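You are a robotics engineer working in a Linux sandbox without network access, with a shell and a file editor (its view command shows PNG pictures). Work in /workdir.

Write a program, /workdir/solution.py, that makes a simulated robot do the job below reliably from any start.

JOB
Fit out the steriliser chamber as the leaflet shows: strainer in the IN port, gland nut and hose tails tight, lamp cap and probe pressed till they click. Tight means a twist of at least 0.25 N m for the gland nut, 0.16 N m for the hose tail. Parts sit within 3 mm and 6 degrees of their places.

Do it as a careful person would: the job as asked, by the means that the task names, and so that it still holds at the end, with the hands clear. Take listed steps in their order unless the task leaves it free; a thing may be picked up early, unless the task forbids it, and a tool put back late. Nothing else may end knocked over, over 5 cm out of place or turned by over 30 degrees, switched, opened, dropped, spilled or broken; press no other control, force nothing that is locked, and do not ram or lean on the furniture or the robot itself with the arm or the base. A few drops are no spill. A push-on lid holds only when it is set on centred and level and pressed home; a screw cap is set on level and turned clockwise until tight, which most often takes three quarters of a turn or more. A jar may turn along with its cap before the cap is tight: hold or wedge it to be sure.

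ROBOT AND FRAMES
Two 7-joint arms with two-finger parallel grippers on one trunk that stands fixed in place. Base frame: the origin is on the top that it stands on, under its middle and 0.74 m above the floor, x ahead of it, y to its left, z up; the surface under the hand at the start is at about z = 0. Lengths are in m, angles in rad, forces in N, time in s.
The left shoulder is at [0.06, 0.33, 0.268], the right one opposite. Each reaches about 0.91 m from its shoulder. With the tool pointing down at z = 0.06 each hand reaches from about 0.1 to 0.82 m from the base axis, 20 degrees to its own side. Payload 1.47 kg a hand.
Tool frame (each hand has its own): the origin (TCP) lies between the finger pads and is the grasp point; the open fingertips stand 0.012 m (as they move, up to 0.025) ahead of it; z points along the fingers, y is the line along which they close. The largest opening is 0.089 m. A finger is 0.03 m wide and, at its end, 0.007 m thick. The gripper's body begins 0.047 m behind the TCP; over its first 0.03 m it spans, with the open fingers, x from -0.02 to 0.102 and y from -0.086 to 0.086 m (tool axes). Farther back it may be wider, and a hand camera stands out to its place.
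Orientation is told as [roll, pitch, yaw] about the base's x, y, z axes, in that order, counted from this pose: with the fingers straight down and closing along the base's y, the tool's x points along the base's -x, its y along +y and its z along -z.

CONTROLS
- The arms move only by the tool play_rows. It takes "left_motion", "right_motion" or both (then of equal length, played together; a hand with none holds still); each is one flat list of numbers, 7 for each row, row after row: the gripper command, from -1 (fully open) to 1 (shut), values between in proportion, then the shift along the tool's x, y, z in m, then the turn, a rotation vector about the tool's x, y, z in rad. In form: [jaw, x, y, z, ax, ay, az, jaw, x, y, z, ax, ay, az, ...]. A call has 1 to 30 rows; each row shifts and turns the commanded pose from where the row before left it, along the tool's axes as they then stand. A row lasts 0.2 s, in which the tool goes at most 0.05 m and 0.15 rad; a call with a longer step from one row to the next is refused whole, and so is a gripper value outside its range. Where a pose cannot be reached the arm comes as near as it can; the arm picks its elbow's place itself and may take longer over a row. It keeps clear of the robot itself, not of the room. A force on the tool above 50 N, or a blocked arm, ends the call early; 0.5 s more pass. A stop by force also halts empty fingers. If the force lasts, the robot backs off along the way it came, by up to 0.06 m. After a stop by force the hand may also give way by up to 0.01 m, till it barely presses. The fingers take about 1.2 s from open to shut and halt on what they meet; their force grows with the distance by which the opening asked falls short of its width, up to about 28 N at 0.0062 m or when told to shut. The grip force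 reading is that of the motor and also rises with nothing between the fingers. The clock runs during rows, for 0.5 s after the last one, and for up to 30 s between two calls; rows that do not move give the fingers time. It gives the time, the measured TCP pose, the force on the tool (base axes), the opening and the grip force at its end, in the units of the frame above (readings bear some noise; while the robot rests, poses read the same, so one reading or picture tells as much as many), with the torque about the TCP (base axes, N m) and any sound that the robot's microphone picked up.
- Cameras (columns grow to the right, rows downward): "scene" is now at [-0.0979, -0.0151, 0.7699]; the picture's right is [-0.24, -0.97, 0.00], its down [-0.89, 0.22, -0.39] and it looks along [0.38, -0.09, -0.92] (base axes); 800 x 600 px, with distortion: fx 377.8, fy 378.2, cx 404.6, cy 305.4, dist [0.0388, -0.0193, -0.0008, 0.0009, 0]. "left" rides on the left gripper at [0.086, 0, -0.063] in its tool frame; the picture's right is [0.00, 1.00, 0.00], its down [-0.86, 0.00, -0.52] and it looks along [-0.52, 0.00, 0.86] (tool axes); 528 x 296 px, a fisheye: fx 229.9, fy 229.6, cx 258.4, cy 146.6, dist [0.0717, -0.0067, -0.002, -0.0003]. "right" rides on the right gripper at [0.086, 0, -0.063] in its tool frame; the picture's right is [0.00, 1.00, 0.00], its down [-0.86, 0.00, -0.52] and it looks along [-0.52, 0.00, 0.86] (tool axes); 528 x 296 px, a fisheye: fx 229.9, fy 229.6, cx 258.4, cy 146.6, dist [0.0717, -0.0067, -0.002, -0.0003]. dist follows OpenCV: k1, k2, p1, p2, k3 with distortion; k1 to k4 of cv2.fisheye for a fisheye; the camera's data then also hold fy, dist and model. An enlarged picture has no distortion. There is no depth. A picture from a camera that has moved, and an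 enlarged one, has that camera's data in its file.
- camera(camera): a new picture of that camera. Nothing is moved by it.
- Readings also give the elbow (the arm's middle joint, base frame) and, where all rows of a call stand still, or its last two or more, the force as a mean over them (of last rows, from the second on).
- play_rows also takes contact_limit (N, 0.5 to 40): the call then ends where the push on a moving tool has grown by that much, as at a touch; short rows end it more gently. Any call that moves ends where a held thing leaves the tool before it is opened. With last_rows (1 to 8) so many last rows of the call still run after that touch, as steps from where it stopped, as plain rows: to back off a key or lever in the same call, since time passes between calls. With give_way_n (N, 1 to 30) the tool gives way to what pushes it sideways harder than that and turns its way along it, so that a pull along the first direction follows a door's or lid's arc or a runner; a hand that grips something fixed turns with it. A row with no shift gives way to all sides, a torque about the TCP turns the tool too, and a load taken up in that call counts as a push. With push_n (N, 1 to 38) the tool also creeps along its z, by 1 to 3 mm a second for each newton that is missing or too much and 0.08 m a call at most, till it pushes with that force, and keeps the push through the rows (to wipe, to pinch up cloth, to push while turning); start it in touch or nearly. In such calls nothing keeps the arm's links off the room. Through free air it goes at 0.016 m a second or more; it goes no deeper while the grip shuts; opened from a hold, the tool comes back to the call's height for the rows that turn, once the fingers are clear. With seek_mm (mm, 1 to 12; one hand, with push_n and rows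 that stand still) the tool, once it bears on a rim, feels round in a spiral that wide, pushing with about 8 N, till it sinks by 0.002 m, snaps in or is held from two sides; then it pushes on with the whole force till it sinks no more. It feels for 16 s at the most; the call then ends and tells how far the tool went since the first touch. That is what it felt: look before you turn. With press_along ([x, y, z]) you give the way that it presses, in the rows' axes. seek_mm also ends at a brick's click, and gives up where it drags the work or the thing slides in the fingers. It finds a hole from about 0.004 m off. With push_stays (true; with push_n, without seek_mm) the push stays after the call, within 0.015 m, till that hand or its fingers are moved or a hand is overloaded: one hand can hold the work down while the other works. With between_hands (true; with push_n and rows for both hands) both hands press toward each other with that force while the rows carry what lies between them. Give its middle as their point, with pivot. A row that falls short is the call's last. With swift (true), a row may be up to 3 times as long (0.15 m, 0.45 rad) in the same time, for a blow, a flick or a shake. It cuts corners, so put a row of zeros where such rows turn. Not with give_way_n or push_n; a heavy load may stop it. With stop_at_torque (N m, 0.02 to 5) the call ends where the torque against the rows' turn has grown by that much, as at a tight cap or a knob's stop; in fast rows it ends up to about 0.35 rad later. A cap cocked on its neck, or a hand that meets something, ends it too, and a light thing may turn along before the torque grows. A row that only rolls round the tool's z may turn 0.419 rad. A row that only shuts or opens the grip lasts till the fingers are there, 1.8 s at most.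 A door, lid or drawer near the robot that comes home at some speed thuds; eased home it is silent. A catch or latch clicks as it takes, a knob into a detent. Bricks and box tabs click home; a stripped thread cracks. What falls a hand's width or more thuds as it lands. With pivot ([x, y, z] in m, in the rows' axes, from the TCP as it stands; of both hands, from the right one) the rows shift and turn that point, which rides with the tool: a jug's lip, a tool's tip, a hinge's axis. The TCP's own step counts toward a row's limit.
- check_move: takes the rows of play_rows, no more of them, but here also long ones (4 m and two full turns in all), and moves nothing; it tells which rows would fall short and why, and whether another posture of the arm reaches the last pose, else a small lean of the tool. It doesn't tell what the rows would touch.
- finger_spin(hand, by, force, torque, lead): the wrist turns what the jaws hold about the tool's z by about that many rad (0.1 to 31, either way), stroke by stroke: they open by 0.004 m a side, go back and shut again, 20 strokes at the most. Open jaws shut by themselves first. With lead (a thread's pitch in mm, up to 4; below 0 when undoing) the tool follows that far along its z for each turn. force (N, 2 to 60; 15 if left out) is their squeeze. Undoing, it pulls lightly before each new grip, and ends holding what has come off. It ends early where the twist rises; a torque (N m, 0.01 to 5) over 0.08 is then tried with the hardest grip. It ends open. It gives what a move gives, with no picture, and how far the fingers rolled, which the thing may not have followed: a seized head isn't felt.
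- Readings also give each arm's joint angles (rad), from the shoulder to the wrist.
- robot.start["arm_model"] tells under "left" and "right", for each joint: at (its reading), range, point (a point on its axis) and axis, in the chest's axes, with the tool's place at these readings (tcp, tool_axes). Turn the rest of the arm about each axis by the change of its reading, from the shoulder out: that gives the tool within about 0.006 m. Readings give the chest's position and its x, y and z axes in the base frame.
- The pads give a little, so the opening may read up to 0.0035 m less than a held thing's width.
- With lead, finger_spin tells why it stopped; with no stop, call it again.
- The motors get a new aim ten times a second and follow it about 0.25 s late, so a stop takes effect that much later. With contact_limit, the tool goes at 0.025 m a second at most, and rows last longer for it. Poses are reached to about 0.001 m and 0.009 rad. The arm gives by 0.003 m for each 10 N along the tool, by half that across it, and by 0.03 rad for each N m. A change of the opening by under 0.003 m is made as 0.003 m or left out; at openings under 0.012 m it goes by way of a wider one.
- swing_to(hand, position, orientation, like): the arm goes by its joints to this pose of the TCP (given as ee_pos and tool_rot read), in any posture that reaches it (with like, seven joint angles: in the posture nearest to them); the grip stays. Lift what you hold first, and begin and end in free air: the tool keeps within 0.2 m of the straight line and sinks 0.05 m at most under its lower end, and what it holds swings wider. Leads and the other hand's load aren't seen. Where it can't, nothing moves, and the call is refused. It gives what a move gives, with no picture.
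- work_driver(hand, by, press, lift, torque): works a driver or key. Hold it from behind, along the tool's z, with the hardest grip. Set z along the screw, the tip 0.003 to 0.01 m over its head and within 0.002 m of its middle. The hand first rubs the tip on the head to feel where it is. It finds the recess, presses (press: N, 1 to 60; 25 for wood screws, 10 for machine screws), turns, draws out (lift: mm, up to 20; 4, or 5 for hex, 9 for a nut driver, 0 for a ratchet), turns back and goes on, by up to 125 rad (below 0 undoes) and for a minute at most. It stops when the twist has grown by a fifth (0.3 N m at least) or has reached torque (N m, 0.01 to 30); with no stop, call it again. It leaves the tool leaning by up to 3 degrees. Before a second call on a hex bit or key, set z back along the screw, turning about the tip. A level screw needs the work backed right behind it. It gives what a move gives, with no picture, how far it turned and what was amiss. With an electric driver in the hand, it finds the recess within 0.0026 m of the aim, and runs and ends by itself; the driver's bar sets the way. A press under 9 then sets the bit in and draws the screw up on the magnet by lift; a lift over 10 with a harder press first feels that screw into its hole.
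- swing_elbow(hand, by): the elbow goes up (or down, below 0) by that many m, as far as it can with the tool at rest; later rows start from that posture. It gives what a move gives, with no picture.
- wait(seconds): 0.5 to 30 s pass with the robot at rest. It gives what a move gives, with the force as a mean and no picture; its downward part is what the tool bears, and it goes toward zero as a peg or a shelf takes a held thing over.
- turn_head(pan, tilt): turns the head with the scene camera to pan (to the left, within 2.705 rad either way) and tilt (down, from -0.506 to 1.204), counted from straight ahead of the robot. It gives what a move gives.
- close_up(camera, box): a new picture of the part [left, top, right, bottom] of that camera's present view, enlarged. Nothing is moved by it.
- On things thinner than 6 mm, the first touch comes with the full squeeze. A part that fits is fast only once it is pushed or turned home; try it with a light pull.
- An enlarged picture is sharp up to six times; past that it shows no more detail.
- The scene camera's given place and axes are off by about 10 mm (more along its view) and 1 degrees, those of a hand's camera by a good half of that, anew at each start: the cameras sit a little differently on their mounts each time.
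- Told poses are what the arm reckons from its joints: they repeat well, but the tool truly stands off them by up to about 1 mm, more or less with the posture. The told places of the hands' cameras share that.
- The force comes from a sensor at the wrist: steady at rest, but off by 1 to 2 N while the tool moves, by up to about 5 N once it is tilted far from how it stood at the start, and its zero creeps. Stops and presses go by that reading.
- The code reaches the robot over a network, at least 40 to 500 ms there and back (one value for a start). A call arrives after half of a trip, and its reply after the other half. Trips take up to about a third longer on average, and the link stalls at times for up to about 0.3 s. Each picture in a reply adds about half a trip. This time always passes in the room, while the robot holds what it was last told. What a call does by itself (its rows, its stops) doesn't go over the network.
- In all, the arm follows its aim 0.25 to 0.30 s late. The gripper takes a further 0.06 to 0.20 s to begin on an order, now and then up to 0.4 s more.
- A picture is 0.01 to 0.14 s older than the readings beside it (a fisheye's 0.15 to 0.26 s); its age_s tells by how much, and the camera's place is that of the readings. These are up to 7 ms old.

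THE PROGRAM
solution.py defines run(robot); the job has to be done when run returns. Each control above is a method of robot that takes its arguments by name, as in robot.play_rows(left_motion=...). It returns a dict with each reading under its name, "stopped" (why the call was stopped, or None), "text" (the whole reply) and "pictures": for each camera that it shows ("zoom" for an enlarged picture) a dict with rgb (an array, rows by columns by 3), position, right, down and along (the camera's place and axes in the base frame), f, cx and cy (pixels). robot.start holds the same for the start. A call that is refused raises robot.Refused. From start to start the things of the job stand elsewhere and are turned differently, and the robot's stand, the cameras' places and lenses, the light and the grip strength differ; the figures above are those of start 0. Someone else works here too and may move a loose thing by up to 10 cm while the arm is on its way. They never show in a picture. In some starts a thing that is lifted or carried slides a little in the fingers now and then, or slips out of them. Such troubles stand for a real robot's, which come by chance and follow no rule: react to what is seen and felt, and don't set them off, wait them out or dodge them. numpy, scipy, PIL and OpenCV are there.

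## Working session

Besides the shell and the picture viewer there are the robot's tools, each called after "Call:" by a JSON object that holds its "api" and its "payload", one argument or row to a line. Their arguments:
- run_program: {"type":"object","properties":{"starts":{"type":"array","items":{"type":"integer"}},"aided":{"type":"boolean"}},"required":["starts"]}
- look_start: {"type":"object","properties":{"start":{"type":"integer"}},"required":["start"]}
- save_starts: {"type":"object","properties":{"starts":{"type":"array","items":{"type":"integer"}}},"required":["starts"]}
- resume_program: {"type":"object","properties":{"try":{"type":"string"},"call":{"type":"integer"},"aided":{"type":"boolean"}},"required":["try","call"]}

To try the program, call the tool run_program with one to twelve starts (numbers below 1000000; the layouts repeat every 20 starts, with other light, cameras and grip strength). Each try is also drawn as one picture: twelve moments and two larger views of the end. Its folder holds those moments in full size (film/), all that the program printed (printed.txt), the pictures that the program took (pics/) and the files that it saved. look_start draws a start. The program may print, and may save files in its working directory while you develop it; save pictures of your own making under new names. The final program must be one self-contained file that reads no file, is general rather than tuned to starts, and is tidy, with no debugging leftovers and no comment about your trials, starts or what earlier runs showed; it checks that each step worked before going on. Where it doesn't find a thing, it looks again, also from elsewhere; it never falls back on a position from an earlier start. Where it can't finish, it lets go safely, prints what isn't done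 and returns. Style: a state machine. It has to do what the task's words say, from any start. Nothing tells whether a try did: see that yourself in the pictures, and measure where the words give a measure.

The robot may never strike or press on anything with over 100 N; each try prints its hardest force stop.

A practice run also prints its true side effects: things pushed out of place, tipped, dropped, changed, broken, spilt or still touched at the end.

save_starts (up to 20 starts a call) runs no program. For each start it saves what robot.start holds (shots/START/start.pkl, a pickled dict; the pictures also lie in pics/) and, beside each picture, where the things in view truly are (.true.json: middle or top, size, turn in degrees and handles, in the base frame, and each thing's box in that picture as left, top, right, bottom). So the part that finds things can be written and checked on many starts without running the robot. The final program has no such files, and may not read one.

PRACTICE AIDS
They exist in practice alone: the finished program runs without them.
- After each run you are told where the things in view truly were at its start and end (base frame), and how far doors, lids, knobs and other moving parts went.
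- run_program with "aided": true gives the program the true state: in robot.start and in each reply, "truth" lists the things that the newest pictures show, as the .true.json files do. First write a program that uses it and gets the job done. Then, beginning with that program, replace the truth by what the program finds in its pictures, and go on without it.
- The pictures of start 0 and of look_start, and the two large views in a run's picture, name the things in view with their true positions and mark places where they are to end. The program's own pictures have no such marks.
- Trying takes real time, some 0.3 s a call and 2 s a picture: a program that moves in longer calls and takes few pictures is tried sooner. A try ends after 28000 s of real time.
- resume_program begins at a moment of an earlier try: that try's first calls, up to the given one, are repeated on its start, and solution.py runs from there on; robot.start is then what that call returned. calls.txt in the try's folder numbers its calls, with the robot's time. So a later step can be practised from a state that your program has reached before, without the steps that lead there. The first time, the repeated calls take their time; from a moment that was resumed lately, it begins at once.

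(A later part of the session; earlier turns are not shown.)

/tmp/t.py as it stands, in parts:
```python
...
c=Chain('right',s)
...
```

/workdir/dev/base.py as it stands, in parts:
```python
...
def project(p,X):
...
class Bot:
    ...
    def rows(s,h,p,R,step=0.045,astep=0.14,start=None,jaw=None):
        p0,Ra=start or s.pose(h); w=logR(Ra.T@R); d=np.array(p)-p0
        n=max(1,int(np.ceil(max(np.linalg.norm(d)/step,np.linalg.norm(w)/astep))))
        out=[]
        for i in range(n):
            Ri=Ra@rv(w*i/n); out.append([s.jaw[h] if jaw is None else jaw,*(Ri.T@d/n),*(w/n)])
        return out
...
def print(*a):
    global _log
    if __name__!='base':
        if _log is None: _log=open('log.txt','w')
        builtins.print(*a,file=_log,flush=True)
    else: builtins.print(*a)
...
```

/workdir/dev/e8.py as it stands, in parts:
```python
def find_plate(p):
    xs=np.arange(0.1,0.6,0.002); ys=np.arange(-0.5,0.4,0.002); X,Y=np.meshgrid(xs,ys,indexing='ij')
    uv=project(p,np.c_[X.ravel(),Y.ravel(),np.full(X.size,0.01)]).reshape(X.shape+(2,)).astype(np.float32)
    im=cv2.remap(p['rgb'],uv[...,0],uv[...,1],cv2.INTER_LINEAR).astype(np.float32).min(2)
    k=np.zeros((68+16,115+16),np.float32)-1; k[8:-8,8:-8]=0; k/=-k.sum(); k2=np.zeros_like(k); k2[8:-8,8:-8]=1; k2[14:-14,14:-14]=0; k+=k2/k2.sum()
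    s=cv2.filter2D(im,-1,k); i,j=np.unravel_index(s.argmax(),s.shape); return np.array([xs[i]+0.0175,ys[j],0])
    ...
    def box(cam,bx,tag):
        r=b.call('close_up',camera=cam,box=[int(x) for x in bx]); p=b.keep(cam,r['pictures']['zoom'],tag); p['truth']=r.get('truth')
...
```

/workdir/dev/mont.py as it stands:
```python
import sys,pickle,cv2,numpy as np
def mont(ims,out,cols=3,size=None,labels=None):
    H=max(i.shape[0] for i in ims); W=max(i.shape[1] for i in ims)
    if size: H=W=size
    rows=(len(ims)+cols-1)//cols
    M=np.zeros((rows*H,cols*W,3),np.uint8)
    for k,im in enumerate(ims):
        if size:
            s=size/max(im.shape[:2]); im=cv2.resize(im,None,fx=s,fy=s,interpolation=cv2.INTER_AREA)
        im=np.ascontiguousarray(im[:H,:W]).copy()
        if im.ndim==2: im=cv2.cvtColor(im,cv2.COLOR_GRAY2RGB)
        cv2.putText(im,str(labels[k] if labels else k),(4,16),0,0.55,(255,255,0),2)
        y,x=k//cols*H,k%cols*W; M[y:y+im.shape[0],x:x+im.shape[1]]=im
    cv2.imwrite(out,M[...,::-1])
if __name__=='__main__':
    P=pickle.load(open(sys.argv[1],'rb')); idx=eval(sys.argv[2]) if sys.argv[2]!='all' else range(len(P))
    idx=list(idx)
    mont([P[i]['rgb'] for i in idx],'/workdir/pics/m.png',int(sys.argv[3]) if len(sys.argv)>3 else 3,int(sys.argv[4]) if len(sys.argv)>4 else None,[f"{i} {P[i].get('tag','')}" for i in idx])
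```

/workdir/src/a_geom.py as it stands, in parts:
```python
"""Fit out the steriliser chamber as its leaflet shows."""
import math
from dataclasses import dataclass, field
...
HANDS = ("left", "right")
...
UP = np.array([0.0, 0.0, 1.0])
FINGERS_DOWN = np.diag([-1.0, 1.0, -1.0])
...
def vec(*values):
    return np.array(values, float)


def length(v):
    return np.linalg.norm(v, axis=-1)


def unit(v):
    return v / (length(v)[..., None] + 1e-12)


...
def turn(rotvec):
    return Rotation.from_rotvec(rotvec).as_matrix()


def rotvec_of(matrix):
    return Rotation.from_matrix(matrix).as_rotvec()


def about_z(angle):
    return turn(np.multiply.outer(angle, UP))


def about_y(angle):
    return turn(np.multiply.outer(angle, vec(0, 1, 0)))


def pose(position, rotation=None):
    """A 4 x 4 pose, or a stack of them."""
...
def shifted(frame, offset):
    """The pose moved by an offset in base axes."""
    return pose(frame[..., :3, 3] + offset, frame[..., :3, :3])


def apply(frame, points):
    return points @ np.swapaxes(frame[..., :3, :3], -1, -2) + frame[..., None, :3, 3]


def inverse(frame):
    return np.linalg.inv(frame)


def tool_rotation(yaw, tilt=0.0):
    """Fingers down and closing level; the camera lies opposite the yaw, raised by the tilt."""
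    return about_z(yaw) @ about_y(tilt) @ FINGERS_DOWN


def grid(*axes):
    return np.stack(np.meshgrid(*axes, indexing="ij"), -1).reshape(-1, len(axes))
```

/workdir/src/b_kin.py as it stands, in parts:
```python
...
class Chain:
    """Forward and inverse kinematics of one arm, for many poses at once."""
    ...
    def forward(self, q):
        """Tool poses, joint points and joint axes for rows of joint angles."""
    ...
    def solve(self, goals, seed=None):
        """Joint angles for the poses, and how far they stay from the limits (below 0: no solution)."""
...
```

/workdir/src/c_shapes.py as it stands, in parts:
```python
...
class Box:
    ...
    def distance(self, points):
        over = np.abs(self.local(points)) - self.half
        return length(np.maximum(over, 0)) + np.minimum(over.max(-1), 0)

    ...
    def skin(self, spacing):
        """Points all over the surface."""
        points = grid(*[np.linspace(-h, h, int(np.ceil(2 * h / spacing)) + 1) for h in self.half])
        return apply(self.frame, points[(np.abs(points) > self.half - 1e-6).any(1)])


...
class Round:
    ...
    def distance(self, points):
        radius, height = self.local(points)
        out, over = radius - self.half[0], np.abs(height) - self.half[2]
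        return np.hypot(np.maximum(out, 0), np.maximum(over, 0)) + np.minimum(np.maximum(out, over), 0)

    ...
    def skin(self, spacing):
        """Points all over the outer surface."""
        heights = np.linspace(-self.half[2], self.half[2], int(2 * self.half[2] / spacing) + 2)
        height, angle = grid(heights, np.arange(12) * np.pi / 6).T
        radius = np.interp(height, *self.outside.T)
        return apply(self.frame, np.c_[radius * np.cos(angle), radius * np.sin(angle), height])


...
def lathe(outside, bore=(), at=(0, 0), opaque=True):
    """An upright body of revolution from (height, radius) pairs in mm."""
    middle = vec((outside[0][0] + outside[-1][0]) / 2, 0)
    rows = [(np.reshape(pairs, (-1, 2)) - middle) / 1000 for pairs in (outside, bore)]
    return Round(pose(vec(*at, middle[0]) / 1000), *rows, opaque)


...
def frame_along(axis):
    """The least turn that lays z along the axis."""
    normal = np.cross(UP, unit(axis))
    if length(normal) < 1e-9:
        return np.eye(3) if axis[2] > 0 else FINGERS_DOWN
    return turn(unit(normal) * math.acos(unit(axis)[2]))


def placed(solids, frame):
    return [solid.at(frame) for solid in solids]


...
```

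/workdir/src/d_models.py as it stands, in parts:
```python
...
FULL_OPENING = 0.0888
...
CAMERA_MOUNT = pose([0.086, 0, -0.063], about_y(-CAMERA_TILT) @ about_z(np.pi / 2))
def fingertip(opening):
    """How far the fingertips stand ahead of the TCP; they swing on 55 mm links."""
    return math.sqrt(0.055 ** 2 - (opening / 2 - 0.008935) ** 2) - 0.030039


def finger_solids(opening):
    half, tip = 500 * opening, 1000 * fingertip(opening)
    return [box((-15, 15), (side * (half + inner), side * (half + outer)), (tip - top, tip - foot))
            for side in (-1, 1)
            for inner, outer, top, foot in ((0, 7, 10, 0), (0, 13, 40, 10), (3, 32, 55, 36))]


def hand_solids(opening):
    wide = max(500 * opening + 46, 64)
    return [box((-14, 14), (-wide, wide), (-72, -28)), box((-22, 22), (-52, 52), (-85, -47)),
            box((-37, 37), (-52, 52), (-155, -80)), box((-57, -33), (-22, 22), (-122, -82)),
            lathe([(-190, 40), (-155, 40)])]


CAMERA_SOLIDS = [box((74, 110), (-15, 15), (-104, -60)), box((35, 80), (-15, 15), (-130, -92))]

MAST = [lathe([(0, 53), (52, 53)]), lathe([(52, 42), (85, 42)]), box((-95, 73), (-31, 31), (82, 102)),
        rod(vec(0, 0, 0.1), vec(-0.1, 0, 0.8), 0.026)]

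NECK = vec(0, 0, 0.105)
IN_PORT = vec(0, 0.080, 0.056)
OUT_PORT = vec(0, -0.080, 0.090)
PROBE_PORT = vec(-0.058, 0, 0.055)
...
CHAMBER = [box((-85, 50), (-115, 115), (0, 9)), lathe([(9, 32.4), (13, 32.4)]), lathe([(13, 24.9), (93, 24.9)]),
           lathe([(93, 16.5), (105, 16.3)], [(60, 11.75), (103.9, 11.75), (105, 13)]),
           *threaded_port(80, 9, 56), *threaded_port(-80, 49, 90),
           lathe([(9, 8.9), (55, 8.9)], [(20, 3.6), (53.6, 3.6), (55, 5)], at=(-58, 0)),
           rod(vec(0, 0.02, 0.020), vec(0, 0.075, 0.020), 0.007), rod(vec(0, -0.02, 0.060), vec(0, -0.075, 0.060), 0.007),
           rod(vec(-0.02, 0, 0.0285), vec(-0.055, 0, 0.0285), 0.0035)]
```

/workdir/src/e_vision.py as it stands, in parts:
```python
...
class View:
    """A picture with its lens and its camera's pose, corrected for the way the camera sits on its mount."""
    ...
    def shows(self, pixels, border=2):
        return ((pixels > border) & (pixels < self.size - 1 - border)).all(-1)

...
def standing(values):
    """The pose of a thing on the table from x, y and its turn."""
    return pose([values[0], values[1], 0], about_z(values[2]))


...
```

View /workdir/pics/m.png

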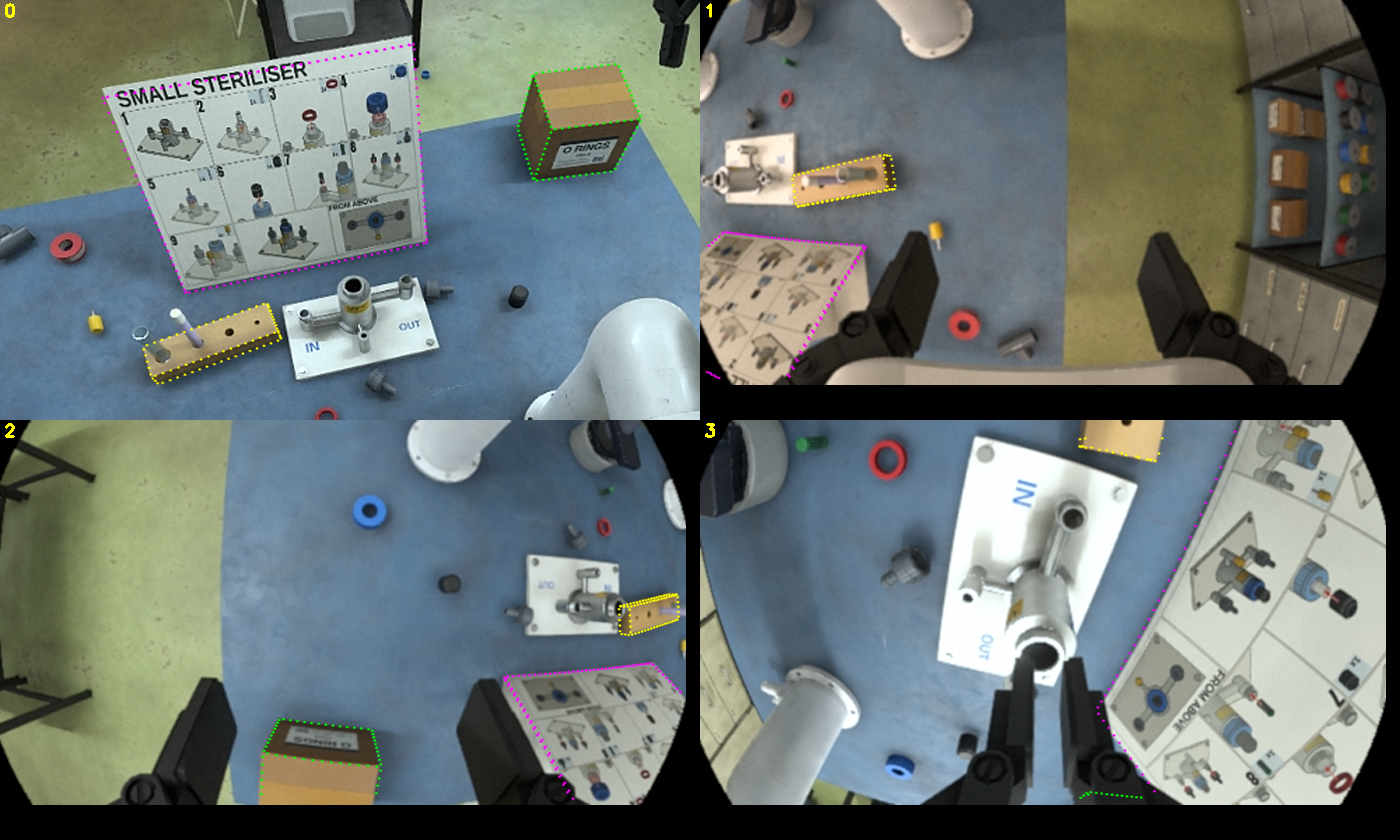

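```bash
cd /workdir/src; python3 - <<'E'
s=open('d_models.py').read()
i=s.index('def finger_solids'); j=s.index('MAST = [')
s=s[:i]+'''def finger_solids(opening):
    """Pad, plate and rib of both fingers."""
    half, tip = 500 * opening + 0.1, 1000 * fingertip(opening) - 0.2
    return [box((-wide, wide), (side * (half + inner), side * (half + outer)), (tip - 50, tip - short))
            for side in (-1, 1)
            for wide, inner, outer, short in ((14, 0, 1.8, 0.8), (15.2, 1.8, 7, 0), (11, 7, 12.7, 19))]


def hand_solids(opening):
    """Knuckles, body and wrist."""
    half, tip = 500 * opening, 1000 * fingertip(opening)
    wide = max(half + 44, 62)
    return [*(box((-15, 15), (side * (half + 3), side * (half + 32)), (tip - 60, tip - 37)) for side in (-1, 1)),
            box((-14, 14), (-wide, wide), (-72, -28)), box((-22, 22), (-52, 52), (-85, -47)),
            box((-37, 37), (-52, 52), (-155, -80)), box((-57, -33), (-22, 22), (-122, -82)),
            lathe([(-190, 40), (-155, 40)])]


CAMERA_SOLIDS = [box((74, 110), (-15, 15), (-104, -60)), box((35, 80), (-15, 15), (-130, -92))]
ARM_FOOT = [lathe([(0, 65), (12, 65)]), lathe([(12, 50), (150, 50)]), lathe([(150, 90), (330, 90)]),
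            box((-115, -40), (-30, 30), (0, 60))]
'''+s[j:]
s+='''LEAFLET = [Box(pose([-0.019, 0, 0.1315], about_y(0.52)), vec(0.002, 0.21, 0.1525))]
BLOCK = [box((-100, 100), (-28, 28), (0, 28))]
CARTON = [box((-75, 75), (-65, 65), (0, 115))]


@dataclass
class Kind:
    """A kind of part. Its frame lies under its middle as it stands in the chamber, with z up."""
    name: str
    solids: list
    width: float        # across the place where it is gripped
    zone: tuple         # heights between which it may be gripped
    tip: float          # height of the fingertips in a grip from above
    squeeze: float = 0.007
    stands: bool = True

    @property
    def height(self):
        return max(solid.frame[2, 3] + solid.half[2] for solid in self.solids)

    @property
    def radius(self):
        return max(solid.half[0] for solid in self.solids)


SLEEVE = Kind("quartz sleeve", [lathe([(0, 9.5), (2, 11), (100, 11)], [(100, 9)], opaque=False)], 0.022, (0.085, 0.1), 0.0895)
SEAL = Kind("sleeve seal", [lathe([(0, 16.5), (8, 16.5)], [(0, 11.3), (7, 11.3), (8, 12.3)])], 0.033, (0, 0.008), 0.0015, 0.0012)
NUT = Kind("gland nut", [lathe([(0, 24.6), (20, 24.6), (22, 23.8)], [(0, 11.6), (21.3, 11.6), (22, 12.4)])], 0.050, (0, 0.022), 0.004)
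LAMP = Kind("purple lamp", [lathe([(0, 7.5), (119, 7.5)])], 0.015, (0.1, 0.119), 0.105)
CAP = Kind("lamp cap", [lathe([(0, 14), (27.5, 14), (31, 10)])], 0.028, (0.002, 0.027), 0.008)
STRAINER = Kind("inlet strainer", [lathe([(0, 6), (32, 6)])], 0.012, (0.018, 0.032), 0.021)
TAIL = Kind("hose tail", [lathe([(0, 15.7), (18.5, 15.7), (23, 6.5)], [(0, 10.5), (12, 10.5)]), lathe([(23, 6), (46, 5.5)])],
            0.032, (0, 0.019), 0.003)
PROBE = Kind("temperature probe", [lathe([(0, 3), (21, 3)]), lathe([(21, 9.5), (42, 9.5), (45, 7)])],
             0.019, (0.022, 0.043), 0.028, stands=False)


@dataclass
class Step:
    """One step of the leaflet; heights are those of the part's foot."""
    name: str
    kind: Kind
    place: np.ndarray
    entry: float        # where it first meets the chamber
    deep: float         # how far the fingers take it
    home: float         # where it ends
    finish: str         # drop, press or screw
    effort: float = 0.0


STEPS = [Step("quartz sleeve in the neck", SLEEVE, NECK, 0.105, 0.018, 0.018, "drop"),
         Step("seal over the sleeve", SEAL, NECK, 0.118, 0.106, 0.105, "drop"),
         Step("gland nut tight", NUT, NECK, 0.118, 0.098, 0.096, "screw", 0.36),
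         Step("lamp in the sleeve", LAMP, NECK, 0.118, 0.021, 0.021, "drop"),
         Step("lamp cap clicked on", CAP, NECK, 0.140, 0.120, 0.120, "press"),
         Step("strainer in the IN port", STRAINER, IN_PORT, 0.056, 0.037, 0.024, "drop"),
         Step("hose tail tight on IN", TAIL, IN_PORT, 0.056, 0.048, 0.045, "screw", 0.25),
         Step("hose tail tight on OUT", TAIL, OUT_PORT, 0.090, 0.082, 0.079, "screw", 0.25),
         Step("probe clicked in", PROBE, PROBE_PORT, 0.055, 0.040, 0.034, "press")]


@dataclass(eq=False)
class Part:
    kind: Kind
    frame: np.ndarray = None
    fitted: bool = False

    @property
    def upright(self):
        return self.frame[2, 2] > 0.7

    @property
    def middle(self):
        return apply(self.frame, UP[None] * self.kind.height / 2)[0]


def lying(kind, values):
    """The pose of a part on its side, from its middle's x and y and the way its top points."""
    return pose([values[0], values[1], kind.radius], about_z(values[2]) @ about_y(np.pi / 2) @ about_z(np.pi)) \\
        @ pose(-UP * kind.height / 2)
'''
open('d_models.py','w').write(s)
E
cat > f_rig.py <<'E'


# ---------------------------------------------------------------- the robot

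class Setback(Exception):
    """Something did not work; the step may be tried again."""


class Rig:
    """The robot with its latest readings."""

    def __init__(self, robot):
        self.robot = robot
        self.readings = dict(robot.start)
        self.settled = True
        self.arms = [Arm(self, hand) for hand in HANDS]

    def call(self, control, **arguments):
        reply = getattr(self.robot, control)(**arguments)
        self.readings.update(reply)
        if control in ("play_rows", "swing_to"):
            self.settled = False
        return reply

    def settle(self):
        if not self.settled:
            self.call("wait", seconds=0.5)
            self.settled = True

    def picture(self, camera, region=None):
        self.settle()
        if region is None:
            return self.call("camera", camera=camera)["pictures"][camera]
        return self.call("close_up", camera=camera, box=region)["pictures"]["zoom"]

    def other(self, arm):
        return self.arms[arm is self.arms[0]]


def region_round(view, points, margin):
    """The part of a view that holds the points with a margin in m round them, or None."""
    pixels = view.project(points)
    if not view.shows(pixels.mean(0), 4):
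        return None
    border = margin * view.focal[0] / length(points - view.eye).min()
    half = max((np.ptp(pixels, axis=0) / 2 + border).max(), view.size[0] / 20)
    middle = (pixels.min(0) + pixels.max(0)) / 2
    return [int(v) for v in (*np.maximum(middle - half, 0), *np.minimum(middle + half, view.size))]


class Arm:
    """One arm with its hand, its camera and the pose that it was last told to take."""

    def __init__(self, rig, hand):
        self.rig, self.hand = rig, hand
        self.chain = Chain(hand, rig.readings)
        self.lens = rig.readings["pictures"][hand]
        self.correction = None
        self.aim = self.tool
        self.opening = FULL_OPENING
        self.part = None        # what it holds
        self.hold = None        # that part's pose in the tool frame

    def reading(self, name):
        return np.array(self.rig.readings[f"{self.hand}_{name}"], float)

    @property
    def tool(self):
        return pose(self.reading("ee_pos"), Rotation.from_euler("xyz", self.reading("tool_rot")).as_matrix() @ FINGERS_DOWN)

    @property
    def joints(self):
        return self.reading("joint angles")

    @property
    def width(self):
        return float(self.reading("grip_width"))

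    def rows_to(self, goal, step, angle):
        """Rows that lead straight from the present aim to the goal."""
        shift = goal[:3, 3] - self.aim[:3, 3]
        rotvec = rotvec_of(self.aim[:3, :3].T @ goal[:3, :3])
        count = int(max(length(shift) / step, length(rotvec) / angle)) + 1
        return [np.r_[shift / count @ self.aim[:3, :3] @ turn(rotvec * i / count), rotvec / count] for i in range(count)]

    def motion(self, rows):
        jaw = float(np.clip(1 - 2 * self.opening / FULL_OPENING, -1, 1))
        return {f"{self.hand}_motion": [float(value) for row in rows for value in (jaw, *row)]}

    def play(self, rows, **options):
        """Plays the rows; returns why they were stopped, or None."""
        for first in range(0, len(rows), 30):
            stopped = self.rig.call("play_rows", **self.motion(rows[first:first + 30]), **options)["stopped"]
            if stopped:
                return stopped
        return None

    def glide(self, goal, step=0.03, angle=0.12, **options):
        """Goes straight to the goal; returns why it was stopped short of it, or None."""
        begin = self.aim
        stopped = self.play(self.rows_to(goal, step, angle), **options)
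        self.aim = goal
        if stopped:
            way = np.r_[goal[:3, 3] - begin[:3, 3], 0.05 * rotvec_of(goal[:3, :3] @ begin[:3, :3].T)]
            gone = np.r_[self.tool[:3, 3] - begin[:3, 3], 0.05 * rotvec_of(self.tool[:3, :3] @ begin[:3, :3].T)]
            way *= gone @ way / (way @ way + 1e-12)
            self.aim = pose(begin[:3, 3] + way[:3], turn(way[3:] / 0.05) @ begin[:3, :3])
        if not same_pose(self.aim, self.tool, 0.004, 0.04):
            self.aim = self.tool
            return stopped or "it fell short"
        return stopped

    def move(self, goal, **options):
        stopped = self.glide(goal, **options)
        if stopped:
            raise Setback(f"the {self.hand} hand was stopped: {stopped}")

    def can_glide(self, goal):
        reply = self.rig.call("check_move", **self.motion(self.rows_to(goal, 0.04, 0.4)))
        return not reply[f"{self.hand} hand would fall short"]

    def swing(self, goal, joints):
        orientation = Rotation.from_matrix(goal[:3, :3] @ FINGERS_DOWN).as_euler("xyz")
        try:
            stopped = self.rig.call("swing_to", hand=self.hand, position=goal[:3, 3].tolist(),
                                    orientation=orientation.tolist(), like=joints.tolist())["stopped"]
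        except self.rig.robot.Refused as refusal:
            raise Setback(f"the {self.hand} arm cannot swing there: {refusal}")
        self.aim = goal
        if stopped or not same_pose(goal, self.tool, 0.01, 0.06):
            self.aim = self.tool
            raise Setback(f"the {self.hand} arm's swing fell short: {stopped}")

    def grip(self, opening):
        opening = float(np.clip(opening, 0, FULL_OPENING))
        if abs(opening - self.opening) > 0.001:
            self.opening = opening
            self.play([np.zeros(6)])

    def view(self, picture, obstacles=()):
        view = View(picture, np.eye(4) if self.correction is None else self.correction)
        view.tool = view.told @ inverse(CAMERA_MOUNT)
        view.opening = self.width
        view.blockers = [*obstacles, *placed(finger_solids(self.width) + hand_solids(self.width)[:4], view.tool)]
        return view

    def look(self, points=None, margin=0.0, obstacles=()):
        """A picture from the hand's camera, enlarged round the points if there are any."""
        region = None
        if points is not None:
            wide = self.view(self.lens)
            wide.frame = self.aim @ CAMERA_MOUNT @ inverse(wide.told) @ wide.frame
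            region = region_round(wide, np.atleast_2d(points), margin)
        return self.view(self.rig.picture(self.hand, region), obstacles)


def same_pose(a, b, distance, angle):
    return length(a[:3, 3] - b[:3, 3]) < distance and length(rotvec_of(a[:3, :3] @ b[:3, :3].T)) < angle
E
cat > g_world.py <<'E'


# ---------------------------------------------------------------- the table and the ways across it

LINK_RADII = (0.07, 0.07, 0.06, 0.05)


@functools.cache
def hand_cloud(millimetres):
    """Points on the fingertips, and on the rest of the hand."""
    opening = millimetres / 1000
    tips = np.vstack([solid.skin(0.005) for solid in finger_solids(opening)])
    rest = np.vstack([solid.skin(0.014) for solid in hand_solids(opening) + CAMERA_SOLIDS])
    return tips[tips[:, 2] > -0.01], rest


def nearest(points, solids):
    """For each set of points, the least distance to any of the solids, told up to 0.03 m."""
    middles = points.mean(1)
    reach = length(points - middles[:, None]).max(1) + 0.03
    gaps = np.full(len(points), 0.03)
    for solid in solids:
        near = solid.distance(middles) < reach
        if near.any():
            gaps[near] = np.minimum(gaps[near], solid.distance(points[near]).min(1))
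    return gaps


class World:
    """Where things are, as far as they have been seen."""

    def __init__(self, rig):
        self.rig = rig
        self.chamber = None
        self.block = None
        self.scenery = []
        self.parts = [Part(step.kind) for step in STEPS]
        self.stand = MAST + [s for arm in rig.arms for s in placed(ARM_FOOT, pose(arm.chain.shoulder * [1, 1, 0]))]

    def things(self, without=None):
        """All that stands on the table, but for one part."""
        solids = self.stand + self.scenery
        for shape, frame in [(CHAMBER, self.chamber), (BLOCK, self.block),
                             *((part.kind.solids, part.frame) for part in self.parts if part is not without)]:
            if frame is not None:
                solids += placed(shape, frame)
        return solids

    @staticmethod
    def arm_solids(arm, joints):
        tools, points, _ = arm.chain.forward(joints)
        corners = points[0, [1, 2, 3, 4, 6]]
        links = [rod(a - unit(b - a) * 0.04, b + unit(b - a) * 0.04, radius)
                 for a, b, radius in zip(corners[:-1], corners[1:], LINK_RADII)]
        return links + placed([box((-60, 112), (-90, 90), (-160, 25))], tools[0])

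    def clearance(self, arm, tools, joints, opening, solids, load=None):
        """The room left round the fingertips, round the rest of the hand and round the links."""
        tips, rest = hand_cloud(round(1000 * opening))
        tips, rest = apply(tools, tips if load is None else np.vstack([tips, load])), apply(tools, rest)
        corners = arm.chain.forward(joints)[1][:, [1, 2, 3, 4, 6]]
        others = [s for s in solids if length(s.frame[:2, 3] - arm.chain.shoulder[:2]) > 0.09]
        links = np.full(len(tools), 0.03)
        for i, radius in enumerate(LINK_RADII):
            points = np.linspace(corners[:, i], corners[:, i + 1], 8, axis=1)
            gaps = [solid.distance(points).min(1) for solid in others] + [points[..., 2].min(1)]
            links = np.minimum(links, np.min(gaps, 0) - radius)
        return (np.where(tips[..., 2].min(1) > 0.0003, nearest(tips, solids), -1),
                np.minimum(nearest(rest, solids), rest[..., 2].min(1)), links)

    def route(self, arm, goal, joints):
        """Poses and postures to swing through, with the hand and its load well clear of everything."""
        other = self.rig.other(arm)
        solids = self.things(arm.part) + self.arm_solids(other, other.joints)
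        load = None
        if arm.part:
            load = apply(arm.hold, np.vstack([solid.skin(0.008) for solid in arm.part.kind.solids]))

        def room(postures):
            tools = arm.chain.forward(postures)[0]
            return np.min(self.clearance(arm, tools, postures, max(arm.opening, arm.width), solids, load), 0)

        def free(first, last):
            postures = np.linspace(first, last, int(np.abs(last - first).max() / 0.05) + 3)
            gaps = room(postures)
            places = arm.chain.forward(postures)[0][:, :3, 3]
            from_ends = length(places[:, None] - places[[0, -1]])
            return (gaps >= np.minimum((gaps[[0, -1]] - 0.002 + 0.15 * from_ends).min(1), 0.018)).all()

        def raised(frame, posture, height):
            frame = shifted(frame, UP * max(height - frame[2, 3], 0))
            solution, margin = arm.chain.solve(frame, posture)
            return [(frame, solution[0])] if margin[0] > 0.02 and room(solution)[0] > 0.01 else []

        def raised_to(height, leaving, arriving):
            return (raised(arm.aim, arm.joints, height) if leaving else []) + (raised(goal, joints, height) if arriving else [])

        choices = [(0, False, False)] + [(height, *ends) for height in (0.2, 0.28, 0.36, 0.44)
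                                         for ends in ((True, False), (False, True), (True, True))]
        for choice in choices:
            stops = raised_to(*choice) + [(goal, joints)]
            postures = [arm.joints] + [posture for _, posture in stops]
            if all(free(a, b) for a, b in zip(postures[:-1], postures[1:])):
                return stops
        raise Setback(f"no free way for the {arm.hand} arm")

    def travel(self, arm, goal, joints):
        """Takes the arm to the goal by a free route."""
        for frame, posture in self.route(arm, goal, joints):
            if np.abs(posture - arm.joints).max() < 0.7 and length((frame - arm.aim)[:2, 3]) < 0.015 and arm.can_glide(frame):
                arm.move(frame)
                continue
            for leg in self.legs(arm, arm.joints, posture)[:-1]:
                arm.swing(arm.chain.forward(leg)[0][0], leg)
            arm.swing(frame, posture)

    def legs(self, arm, first, last):
        """Cuts a swing that would bow far from the straight line, so that it runs as foreseen."""
        places = arm.chain.forward(np.linspace(first, last, 21))[0][:, :3, 3]
        bow = length(places - np.linspace(places[0], places[-1], 21)).max()
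        if bow < 0.15 and places[:, 2].min() > places[[0, -1], 2].min() - 0.035:
            return [last]
        return self.legs(arm, first, (first + last) / 2) + self.legs(arm, (first + last) / 2, last)

    @staticmethod
    def parking(arm):
        """Out to the arm's own side, with its camera on the table round its foot."""
        bearing = arm.chain.side * 1.05
        frame = pose(arm.chain.shoulder + [0.36 * math.cos(bearing), 0.36 * math.sin(bearing), 0.05],
                     tool_rotation(bearing + np.pi))
        return frame, arm.chain.solve(frame)[0][0]

    def park(self, arm):
        frame, joints = self.parking(arm)
        if not same_pose(arm.aim, frame, 0.01, 0.1):
            self.travel(arm, frame, joints)
E
cat > h_plan.py <<'E'


# ---------------------------------------------------------------- choosing grips

SPINS = np.arange(24) * np.pi / 12
TURNING_TILTS = (-1.02, 1.02, 0.56, -0.56, 0.72, -0.72, 1.12, -1.12)


def grasp_frame(kind, tilt, from_side):
    """The tool's pose in a part's frame, leaning from the part's axis by the tilt."""
    rotation, tip = tool_rotation(0, tilt), fingertip(kind.width)
    if from_side:
        past_axis = min(kind.radius - 0.002, 0.013)
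        point = vec(0, 0, tip - (past_axis - 0.0152 * abs(math.cos(tilt))) / abs(math.sin(tilt)))
        along = np.linspace(-0.03, 0.03, 121)
        on_pad = point + along[:, None] * rotation[2]
        touching = (np.abs(on_pad[:, 0]) < 0.014) & (on_pad[:, 2] < tip)
        height = np.mean(kind.zone) - along[touching].mean()
    else:
        point, height = vec(-0.008 * np.clip(tilt / 0.3, -1, 1), 0, tip), kind.tip
    if abs(tilt) < 1.3:
        corners = (np.array([[-0.0152, 0, tip], [0.0152, 0, tip]]) - point) @ rotation[2]
        height = max(height, min(kind.tip, 0.002) - corners.min())
    return pose(UP * height - rotation @ point, rotation)


def grips_on(frames, grasp):
    """The tool's poses for a grasp on a part at each of the frames, turned about the part's axis."""
    if frames[0, 2, 2] > 0.7:
        spins = SPINS
    else:
        spins = vec(0, -0.25, 0.25) + (0 if grasp[0, 2] < 0 else np.pi)
    return (frames[:, None] @ pose(np.zeros(3), about_z(spins)) @ grasp).reshape(-1, 4, 4)


@dataclass
class Reach:
    """A pose to work at, and the pose and posture above it that it is reached from."""
    cost: float
    tool: np.ndarray
    above: np.ndarray
    joints: np.ndarray


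@dataclass
class Plan:
    arm: Arm
    grasp: np.ndarray
    opening: float
    take: Reach
    put: Reach
    fits: bool          # it goes into the chamber, not onto the table


class Planner:
    def __init__(self, world):
        self.world = world
        self.shunned = []       # (arm, pose) where something went wrong

    def rate(self, arm, tools, opening, rise, without=None):
        """The cost of working at each pose, infinite where that cannot be done, and the postures above them."""
        other = self.world.rig.other(arm)
        solids = self.world.things(without) + self.world.arm_solids(other, self.world.parking(other)[1])
        costs = np.full(len(tools), np.inf)
        low, margin = arm.chain.solve(tools)
        high, high_margin = arm.chain.solve(shifted(tools, UP * rise), low)
        margin = np.minimum(margin, high_margin)
        good = margin > 0.05
        costs[good] = 3 * np.maximum(0.4 - margin[good], 0) + length(tools[good, :3, 3] - arm.chain.shoulder)
        for share in (0, 0.5, 1):
            good = np.isfinite(costs)
            if not good.any():
                break
            tips, rest, links = self.world.clearance(arm, shifted(tools[good], UP * rise * share),
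                                                     (low + share * (high - low))[good], opening, solids)
            crowded = 100 * np.maximum(0.008 - tips, 0) + 60 * np.maximum(0.02 - rest, 0) + 20 * np.maximum(0.03 - links, 0)
            costs[good] += np.where((tips > 0.0008) & (rest > 0.004) & (links > 0), crowded / (1 + 3 * share), np.inf)
        for who, frame in self.shunned:
            if who is arm:
                near = length(tools[:, :3, 3] - frame[:3, 3]) < 0.03
                costs[near & (length(rotvec_of(tools[:, :3, :3] @ frame[:3, :3].T)) < 0.4)] += 3
        return costs, high

    def best(self, arm, tools, opening, rise, without=None, after=None):
        """The cheapest of the poses, or None."""
        costs, joints = self.rate(arm, tools, opening, rise, without)
        costs += 0.12 * np.abs(joints - (arm.joints if after is None else after)).max(1)
        i = costs.argmin()
        return Reach(costs[i], tools[i], shifted(tools[i], UP * rise), joints[i]) if np.isfinite(costs[i]) else None

    def transfer(self, part, goals, rise, tilts, fits):
        """The best way to take the part and put it at one of the goals, or None."""
        kind, plans = part.kind, []
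        lift = 0.055 if part.upright else 0.065
        for arm in self.world.rig.arms:
            for rank, tilt in enumerate(tilts):
                grasp = grasp_frame(kind, tilt, not part.upright)
                for play, worry in ((0.02, 0), (0.008, 0.6)):
                    take = self.best(arm, grips_on(part.frame[None], grasp), kind.width + play, lift, part)
                    if take:
                        break
                put = take and self.best(arm, grips_on(goals, grasp), kind.width + 0.008, rise, part, take.joints)
                if put:
                    plans.append((take.cost + put.cost + worry + 0.1 * rank, Plan(arm, grasp, kind.width + play, take, put, fits)))
        return min(plans, key=lambda pair: pair[0])[1] if plans else None

    def free_spots(self, part, count):
        """Open places on the table, those near the part first."""
        spots = grid(np.arange(0.14, 0.5, 0.02), np.arange(-0.56, 0.44, 0.02), [0.0])
        spots = spots[np.min([length(spots[:, :2] - arm.chain.shoulder[:2]) for arm in self.world.rig.arms], 0) > 0.25]
        room = np.min([solid.distance(spots + UP * z) for solid in self.world.things(part) for z in (0.01, 0.08)], 0)
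        costs = length(spots - part.middle) + 6 * np.maximum(0.12 - room, 0) + np.where(room < 0.05, np.inf, 0)
        chosen = []
        while len(chosen) < count and np.isfinite(costs.min()):
            chosen.append(spots[costs.argmin()])
            costs[length(spots - chosen[-1]) < 0.07] = np.inf
        return chosen

    def plan(self, part, step, direct=True):
        """Straight into the chamber if that can be done, else to a place where the part is easier to take."""
        kind = part.kind
        seat = self.world.chamber @ pose([*step.place[:2], step.deep])
        rise = step.entry - step.deep + 0.012
        plan = None
        if direct and (part.upright or not kind.stands):
            plan = self.transfer(part, seat[None], rise, (0,) if part.upright else TURNING_TILTS, True)
        spots = self.free_spots(part, 3)
        if not plan and spots and kind.stands:
            tilts = (0, -0.2, -0.35, -0.5, 0.2, 0.35, 0.5) if part.upright else TURNING_TILTS
            plan = self.transfer(part, pose(spots), 0.05, tilts, False)
        if not plan and spots and not part.upright:
            tilts = [side * (np.pi / 2 + lean) for lean in (0, -0.25, 0.25, -0.5, 0.5) for side in (1, -1)]
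            goals = [lying(kind, [*spot[:2], self.open_bearing(part, spot)]) for spot in spots]
            plan = self.transfer(part, np.array(goals), 0.05, tilts, False)
        if not plan:
            raise Setback(f"no hand can get at the {kind.name}")
        return plan

    def open_bearing(self, part, spot):
        """The way from the spot that has the most room for a leaning hand."""
        ways = spot + [0, 0, 0.04] + vec(0.06, 0.1, 0.15)[:, None, None] * np.c_[np.cos(SPINS), np.sin(SPINS), 0 * SPINS]
        room = np.min([solid.distance(ways) for solid in self.world.things(part)], (0, 1))
        return SPINS[room.argmax()]
E
sed -i 's/^import math$/import functools\nimport math/' a_geom.py
cd ../dev; cat > truthw.py <<'E'
import json as _json
KINDS={k.name:k for k in (SLEEVE,SEAL,NUT,LAMP,CAP,STRAINER,TAIL,PROBE)}
def truth_frame(t):
    k=KINDS[t['name']]; c=vec(*t['centre']); yaw=math.radians(t['yaw']); tilt=math.radians(t['tilt'])
    if k is PROBE:
        axis=vec(-math.cos(yaw)*math.sin(tilt),-math.sin(yaw)*math.sin(tilt),abs(math.cos(tilt)))
    else: axis=vec(math.cos(yaw)*math.sin(tilt),math.sin(yaw)*math.sin(tilt),math.cos(tilt))
    if t['tilt']>80 and t['tilt']<100 and c[2]<0.03: return lying(k,[c[0],c[1],math.atan2(axis[1],axis[0])])
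    return pose(c-axis*k.height/2,frame_along(axis))
def layout(st):
    T={}
    for c in('scene','left','right'):
        d=_json.load(open(f'/workdir/shots/{st}/pics/000_{c}.true.json'))
        for t in d if isinstance(d,list) else d.get('things',d): T[(t['name'],*t['centre'][:2])]=t
    return list(T.values())
def fill(world,T):
    free=list(world.parts)
    for t in T:
        n=t['name']; c=t['centre']; yaw=math.radians(t['yaw'])
        if n in KINDS:
            p=[p for p in free if p.kind.name==n][0]; free.remove(p); p.frame=truth_frame(t)
        elif n=='leaflet': world.scenery+=placed(LEAFLET,standing([c[0],c[1],yaw+np.pi/2]))
        elif n=='lamp block': world.block=standing([c[0],c[1],yaw])
        elif n=='parts box': world.scenery+=placed(CARTON,standing([c[0],c[1],yaw]))
        else: world.scenery+=[lathe([(0,35),(28,35)],at=(c[0]*1e3,c[1]*1e3))]
E
cat >> lib.py <<'E'
exec(open('/workdir/dev/truthw.py').read(),globals())
E
cat > t6.py <<'E'
from lib import *
import base
exec(open('e8.py').read().split('def cyl')[0],vars(base)); find_plate=base.find_plate
class FakeRobot: pass
CH={}
for st in range(20):
    s=pickle.load(open(f'../shots/{st}/start.pkl','rb')); C=find_plate(s['pictures']['scene']); CH[st]=(round((C[0]-0.02)/0.05)*0.05+0.02,round((C[1]+0.02)/0.05)*0.05-0.02)
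    r=FakeRobot(); r.start=s; rig=Rig(r); w=World(rig); fill(w,layout(st)); w.chamber=pose([*CH[st],0]); pl=Planner(w); out=[]; t0=time.time()
    for a in rig.arms:
        a.aim,q=w.parking(a); rig.readings[a.hand+'_joint angles']=q
    for step,part in zip(STEPS,w.parts):
        txt=part.kind.name.split()[-1][:4]+':'
        if part.frame is None: out.append(txt+'??'); continue
        for k in range(4):
            try: p=pl.plan(part,step)
            except Setback as e: txt+='FAIL'; break
            tilt=math.asin(np.clip(p.grasp[2,0],-1,1)); txt+=f"{p.arm.hand[0]}{tilt:.1f}/{p.take.cost+p.put.cost:.1f} "
            a=p.arm
            try:
                a.opening=p.opening; n=len(w.route(a,p.take.above,p.take.joints)); a.aim=p.take.above; rig.readings[a.hand+'_joint angles']=p.take.joints; a.part=part; a.hold=inverse(p.grasp); a.opening=part.kind.width; rig.readings[a.hand+'_grip_width']=a.opening
                if part.kind in(SLEEVE,LAMP): pass
                n+=len(w.route(a,p.put.above,p.put.joints))
            except Setback as e: txt+='NOROUTE'+('2' if a.part else '1')
            a.part=None; a.aim,q=w.parking(a); rig.readings[a.hand+'_joint angles']=q
            part.frame=p.put.tool@inverse(p.grasp)
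            if p.fits: part.frame=w.chamber@pose([*step.place[:2],step.home]); break
        out.append(txt)
    print(st,np.round(C[:2],2),'|'.join(out),round(time.time()-t0),flush=True)
pickle.dump(CH,open('CH.pkl','wb'))
E
python3 t6.py
```

```text
0 [ 0.32 -0.07] slee:l0.0/1.9 |seal:r0.0/1.4 |nut:r-0.5/0.9 r0.0/1.8 |lamp:l0.0/1.1 |cap:l0.0/1.7 NOROUTE1|stra:l-0.2/2.5 l0.0/2.1 |tail:r1.0/2.4 r0.0/2.1 |tail:l1.0/1.8 NOROUTE2r0.0/1.6 |prob:r-1.0/2.1  9
1 [ 0.38 -0.03] slee:l0.0/1.6 |seal:l0.0/1.5 |nut:r0.0/1.1 |lamp:l0.0/1.1 |cap:r0.0/1.1 |stra:r0.0/2.2 |tail:l1.3/3.0 l1.0/1.7 l0.0/2.2 |tail:r1.0/2.7 r0.0/1.2 |prob:r-1.0/2.2  7
2 [ 0.27 -0.08] slee:r0.0/1.9 |seal:r-0.3/1.8 NOROUTE1r0.0/2.0 |nut:l0.0/1.4 |lamp:r0.0/1.3 |cap:l0.0/1.9 |stra:r0.0/2.2 |tail:l-0.6/2.0 r0.0/1.8 |tail:r1.0/1.7 r0.0/1.3 |prob:r1.3/1.5 r1.1/3.8 NOROUTE1 12
3 [ 0.39 -0.07] slee:l0.0/1.6 |seal:r0.0/1.6 |nut:l0.0/1.4 |lamp:l0.0/1.1 |cap:r0.0/1.5 |stra:r0.0/2.1 |tail:r1.0/2.1 r0.0/1.8 |tail:r1.0/1.8 r0.0/1.0 |prob:r-1.0/1.9  6
4 [ 0.38 -0.12] slee:l0.0/1.7 |seal:l0.0/1.6 |nut:l0.0/1.7 NOROUTE1|lamp:l0.0/1.2 |cap:r-0.5/1.3 r0.0/1.8 |stra:r0.0/2.2 |tail:r1.0/1.7 r0.0/1.8 |tail:FAIL|prob:r-1.0/1.8  10
5 [ 0.32 -0.17] slee:r0.0/1.8 |seal:r0.0/1.2 |nut:r0.0/1.5 |lamp:r0.0/1.2 |cap:r-0.5/0.8 r0.0/1.1 |stra:r0.0/1.9 |tail:l-0.6/3.4 NOROUTE1r0.0/2.0 |tail:r1.0/2.3 r0.0/1.9 |prob:l1.0/2.3  7
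6 [ 0.31 -0.02] slee:l0.0/1.6 |seal:l0.0/1.7 |nut:l0.0/1.6 NOROUTE1|lamp:l0.0/1.1 |cap:r-0.5/2.2 r0.0/1.8 |stra:l0.0/2.4 |tail:l1.0/1.7 l0.0/2.2 NOROUTE1|tail:r1.0/2.2 r0.0/1.0 |prob:l1.0/1.8  9
7 [ 0.31 -0.06] slee:r0.0/1.9 |seal:r-0.5/1.8 r0.0/1.8 |nut:r0.0/1.1 |lamp:r0.0/1.3 |cap:r-0.5/1.6 r0.0/1.8 |stra:l0.0/1.9 |tail:r-1.3/1.4 FAIL|tail:l1.6/1.4 l1.1/4.3 r0.0/1.3 |prob:l1.0/2.1  13
8 [ 0.37 -0.12] slee:l0.0/1.7 |seal:r-0.5/1.8 r0.0/1.8 |nut:r-0.5/1.7 r0.0/1.6 |lamp:l0.0/1.2 |cap:r0.0/1.0 |stra:l0.0/2.3 |tail:r1.0/1.5 r0.0/1.8 |tail:r1.0/1.4 r0.0/1.1 |prob:r-1.0/1.8  8
9 [ 0.36 -0.18] slee:r0.0/1.7 |seal:r0.0/1.3 |nut:r0.0/1.0 |lamp:r0.0/1.2 |cap:r0.0/1.1 |stra:r0.0/2.1 |tail:l1.0/2.2 NOROUTE1r0.0/2.2 |tail:r-1.1/1.8 FAIL|prob:l1.0/2.3 NOROUTE2 8
10 [0.36 0.11] slee:l0.0/1.4 |seal:l0.3/2.4 l0.0/1.3 |nut:l-0.2/1.6 l0.0/1.4 |lamp:l0.0/1.1 |cap:l0.0/1.6 NOROUTE1|stra:l0.0/1.8 |tail:l1.0/1.7 l0.0/2.0 |tail:l1.0/1.6 r0.0/1.2 |prob:r1.0/1.9  9
11 [ 0.31 -0.11] slee:r0.0/1.9 |seal:FAIL|nut:r0.3/1.9 r0.0/1.1 |lamp:r0.0/1.3 |cap:r0.0/1.0 |stra:l0.0/2.1 |tail:FAIL|tail:FAIL|prob:l-1.0/1.9  9
12 [ 0.38 -0.12] slee:l0.0/1.7 |seal:r-0.5/1.3 r0.0/1.9 |nut:r0.0/1.0 |lamp:l0.0/1.2 |cap:r0.0/2.1 |stra:r0.0/2.1 |tail:r1.0/1.4 r0.0/1.8 |tail:r-1.1/2.8 FAIL|prob:l-0.7/1.6  9
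13 [ 0.38 -0.07] slee:r0.0/1.9 |seal:r0.0/1.5 |nut:r0.0/1.9 |lamp:r0.0/1.3 |cap:l0.0/1.7 NOROUTE1|stra:r0.0/2.5 |tail:l1.1/3.0 r0.0/1.8 |tail:r1.0/3.3 r0.0/1.0 |prob:l1.0/1.8  6
14 [ 0.33 -0.09] slee:l0.0/1.7 |seal:r-0.5/1.3 r0.0/1.9 |nut:l0.0/1.3 |lamp:l0.0/1.1 |cap:r0.0/1.1 |stra:r0.0/3.4 |tail:r1.0/3.1 r0.0/1.9 |tail:FAIL|prob:r-1.6/1.6 FAIL 11
15 [ 0.38 -0.04] slee:l0.0/1.6 |seal:r0.0/2.8 |nut:r-0.5/1.4 r0.0/1.9 |lamp:l0.0/1.1 |cap:r0.0/1.3 |stra:l0.0/1.9 |tail:r1.1/2.4 r1.0/1.4 r0.0/1.8 |tail:r1.0/1.7 r0.0/1.1 |prob:l-1.6/1.6 FAIL 12
16 [0.38 0.09] slee:l0.0/1.9 |seal:l0.0/1.6 |nut:r-0.5/1.6 l0.0/1.7 NOROUTE1|lamp:l0.0/1.5 |cap:r0.0/1.3 |stra:l0.0/1.8 |tail:l1.0/2.1 l0.0/1.8 |tail:l1.0/1.7 r0.0/1.1 |prob:r1.0/1.8  8
17 [ 0.32 -0.16] slee:l0.0/1.7 |seal:r0.0/1.2 |nut:r0.0/1.5 |lamp:r0.0/1.2 |cap:r-0.5/1.8 r0.0/1.6 |stra:l0.0/2.1 |tail:l-1.6/1.9 FAIL|tail:r1.0/1.7 r0.0/1.4 |prob:l1.0/1.6  9
18 [0.31 0.05] slee:l0.0/1.8 |seal:r0.0/1.6 |nut:r0.0/1.1 |lamp:l0.0/1.3 |cap:l0.0/1.4 |stra:r0.0/2.4 |tail:l1.0/1.9 r0.0/1.8 |tail:l-0.6/2.0 r0.0/1.1 |prob:r1.0/2.9  8
19 [ 0.38 -0.17] slee:r0.0/1.8 |seal:r0.0/1.3 |nut:r0.0/1.9 |lamp:r0.0/1.2 |cap:r0.0/1.3 |stra:r0.0/2.2 |tail:l-0.6/1.5 r0.0/1.8 |tail:l1.0/3.0 r0.0/0.9 |prob:FAIL 8
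```

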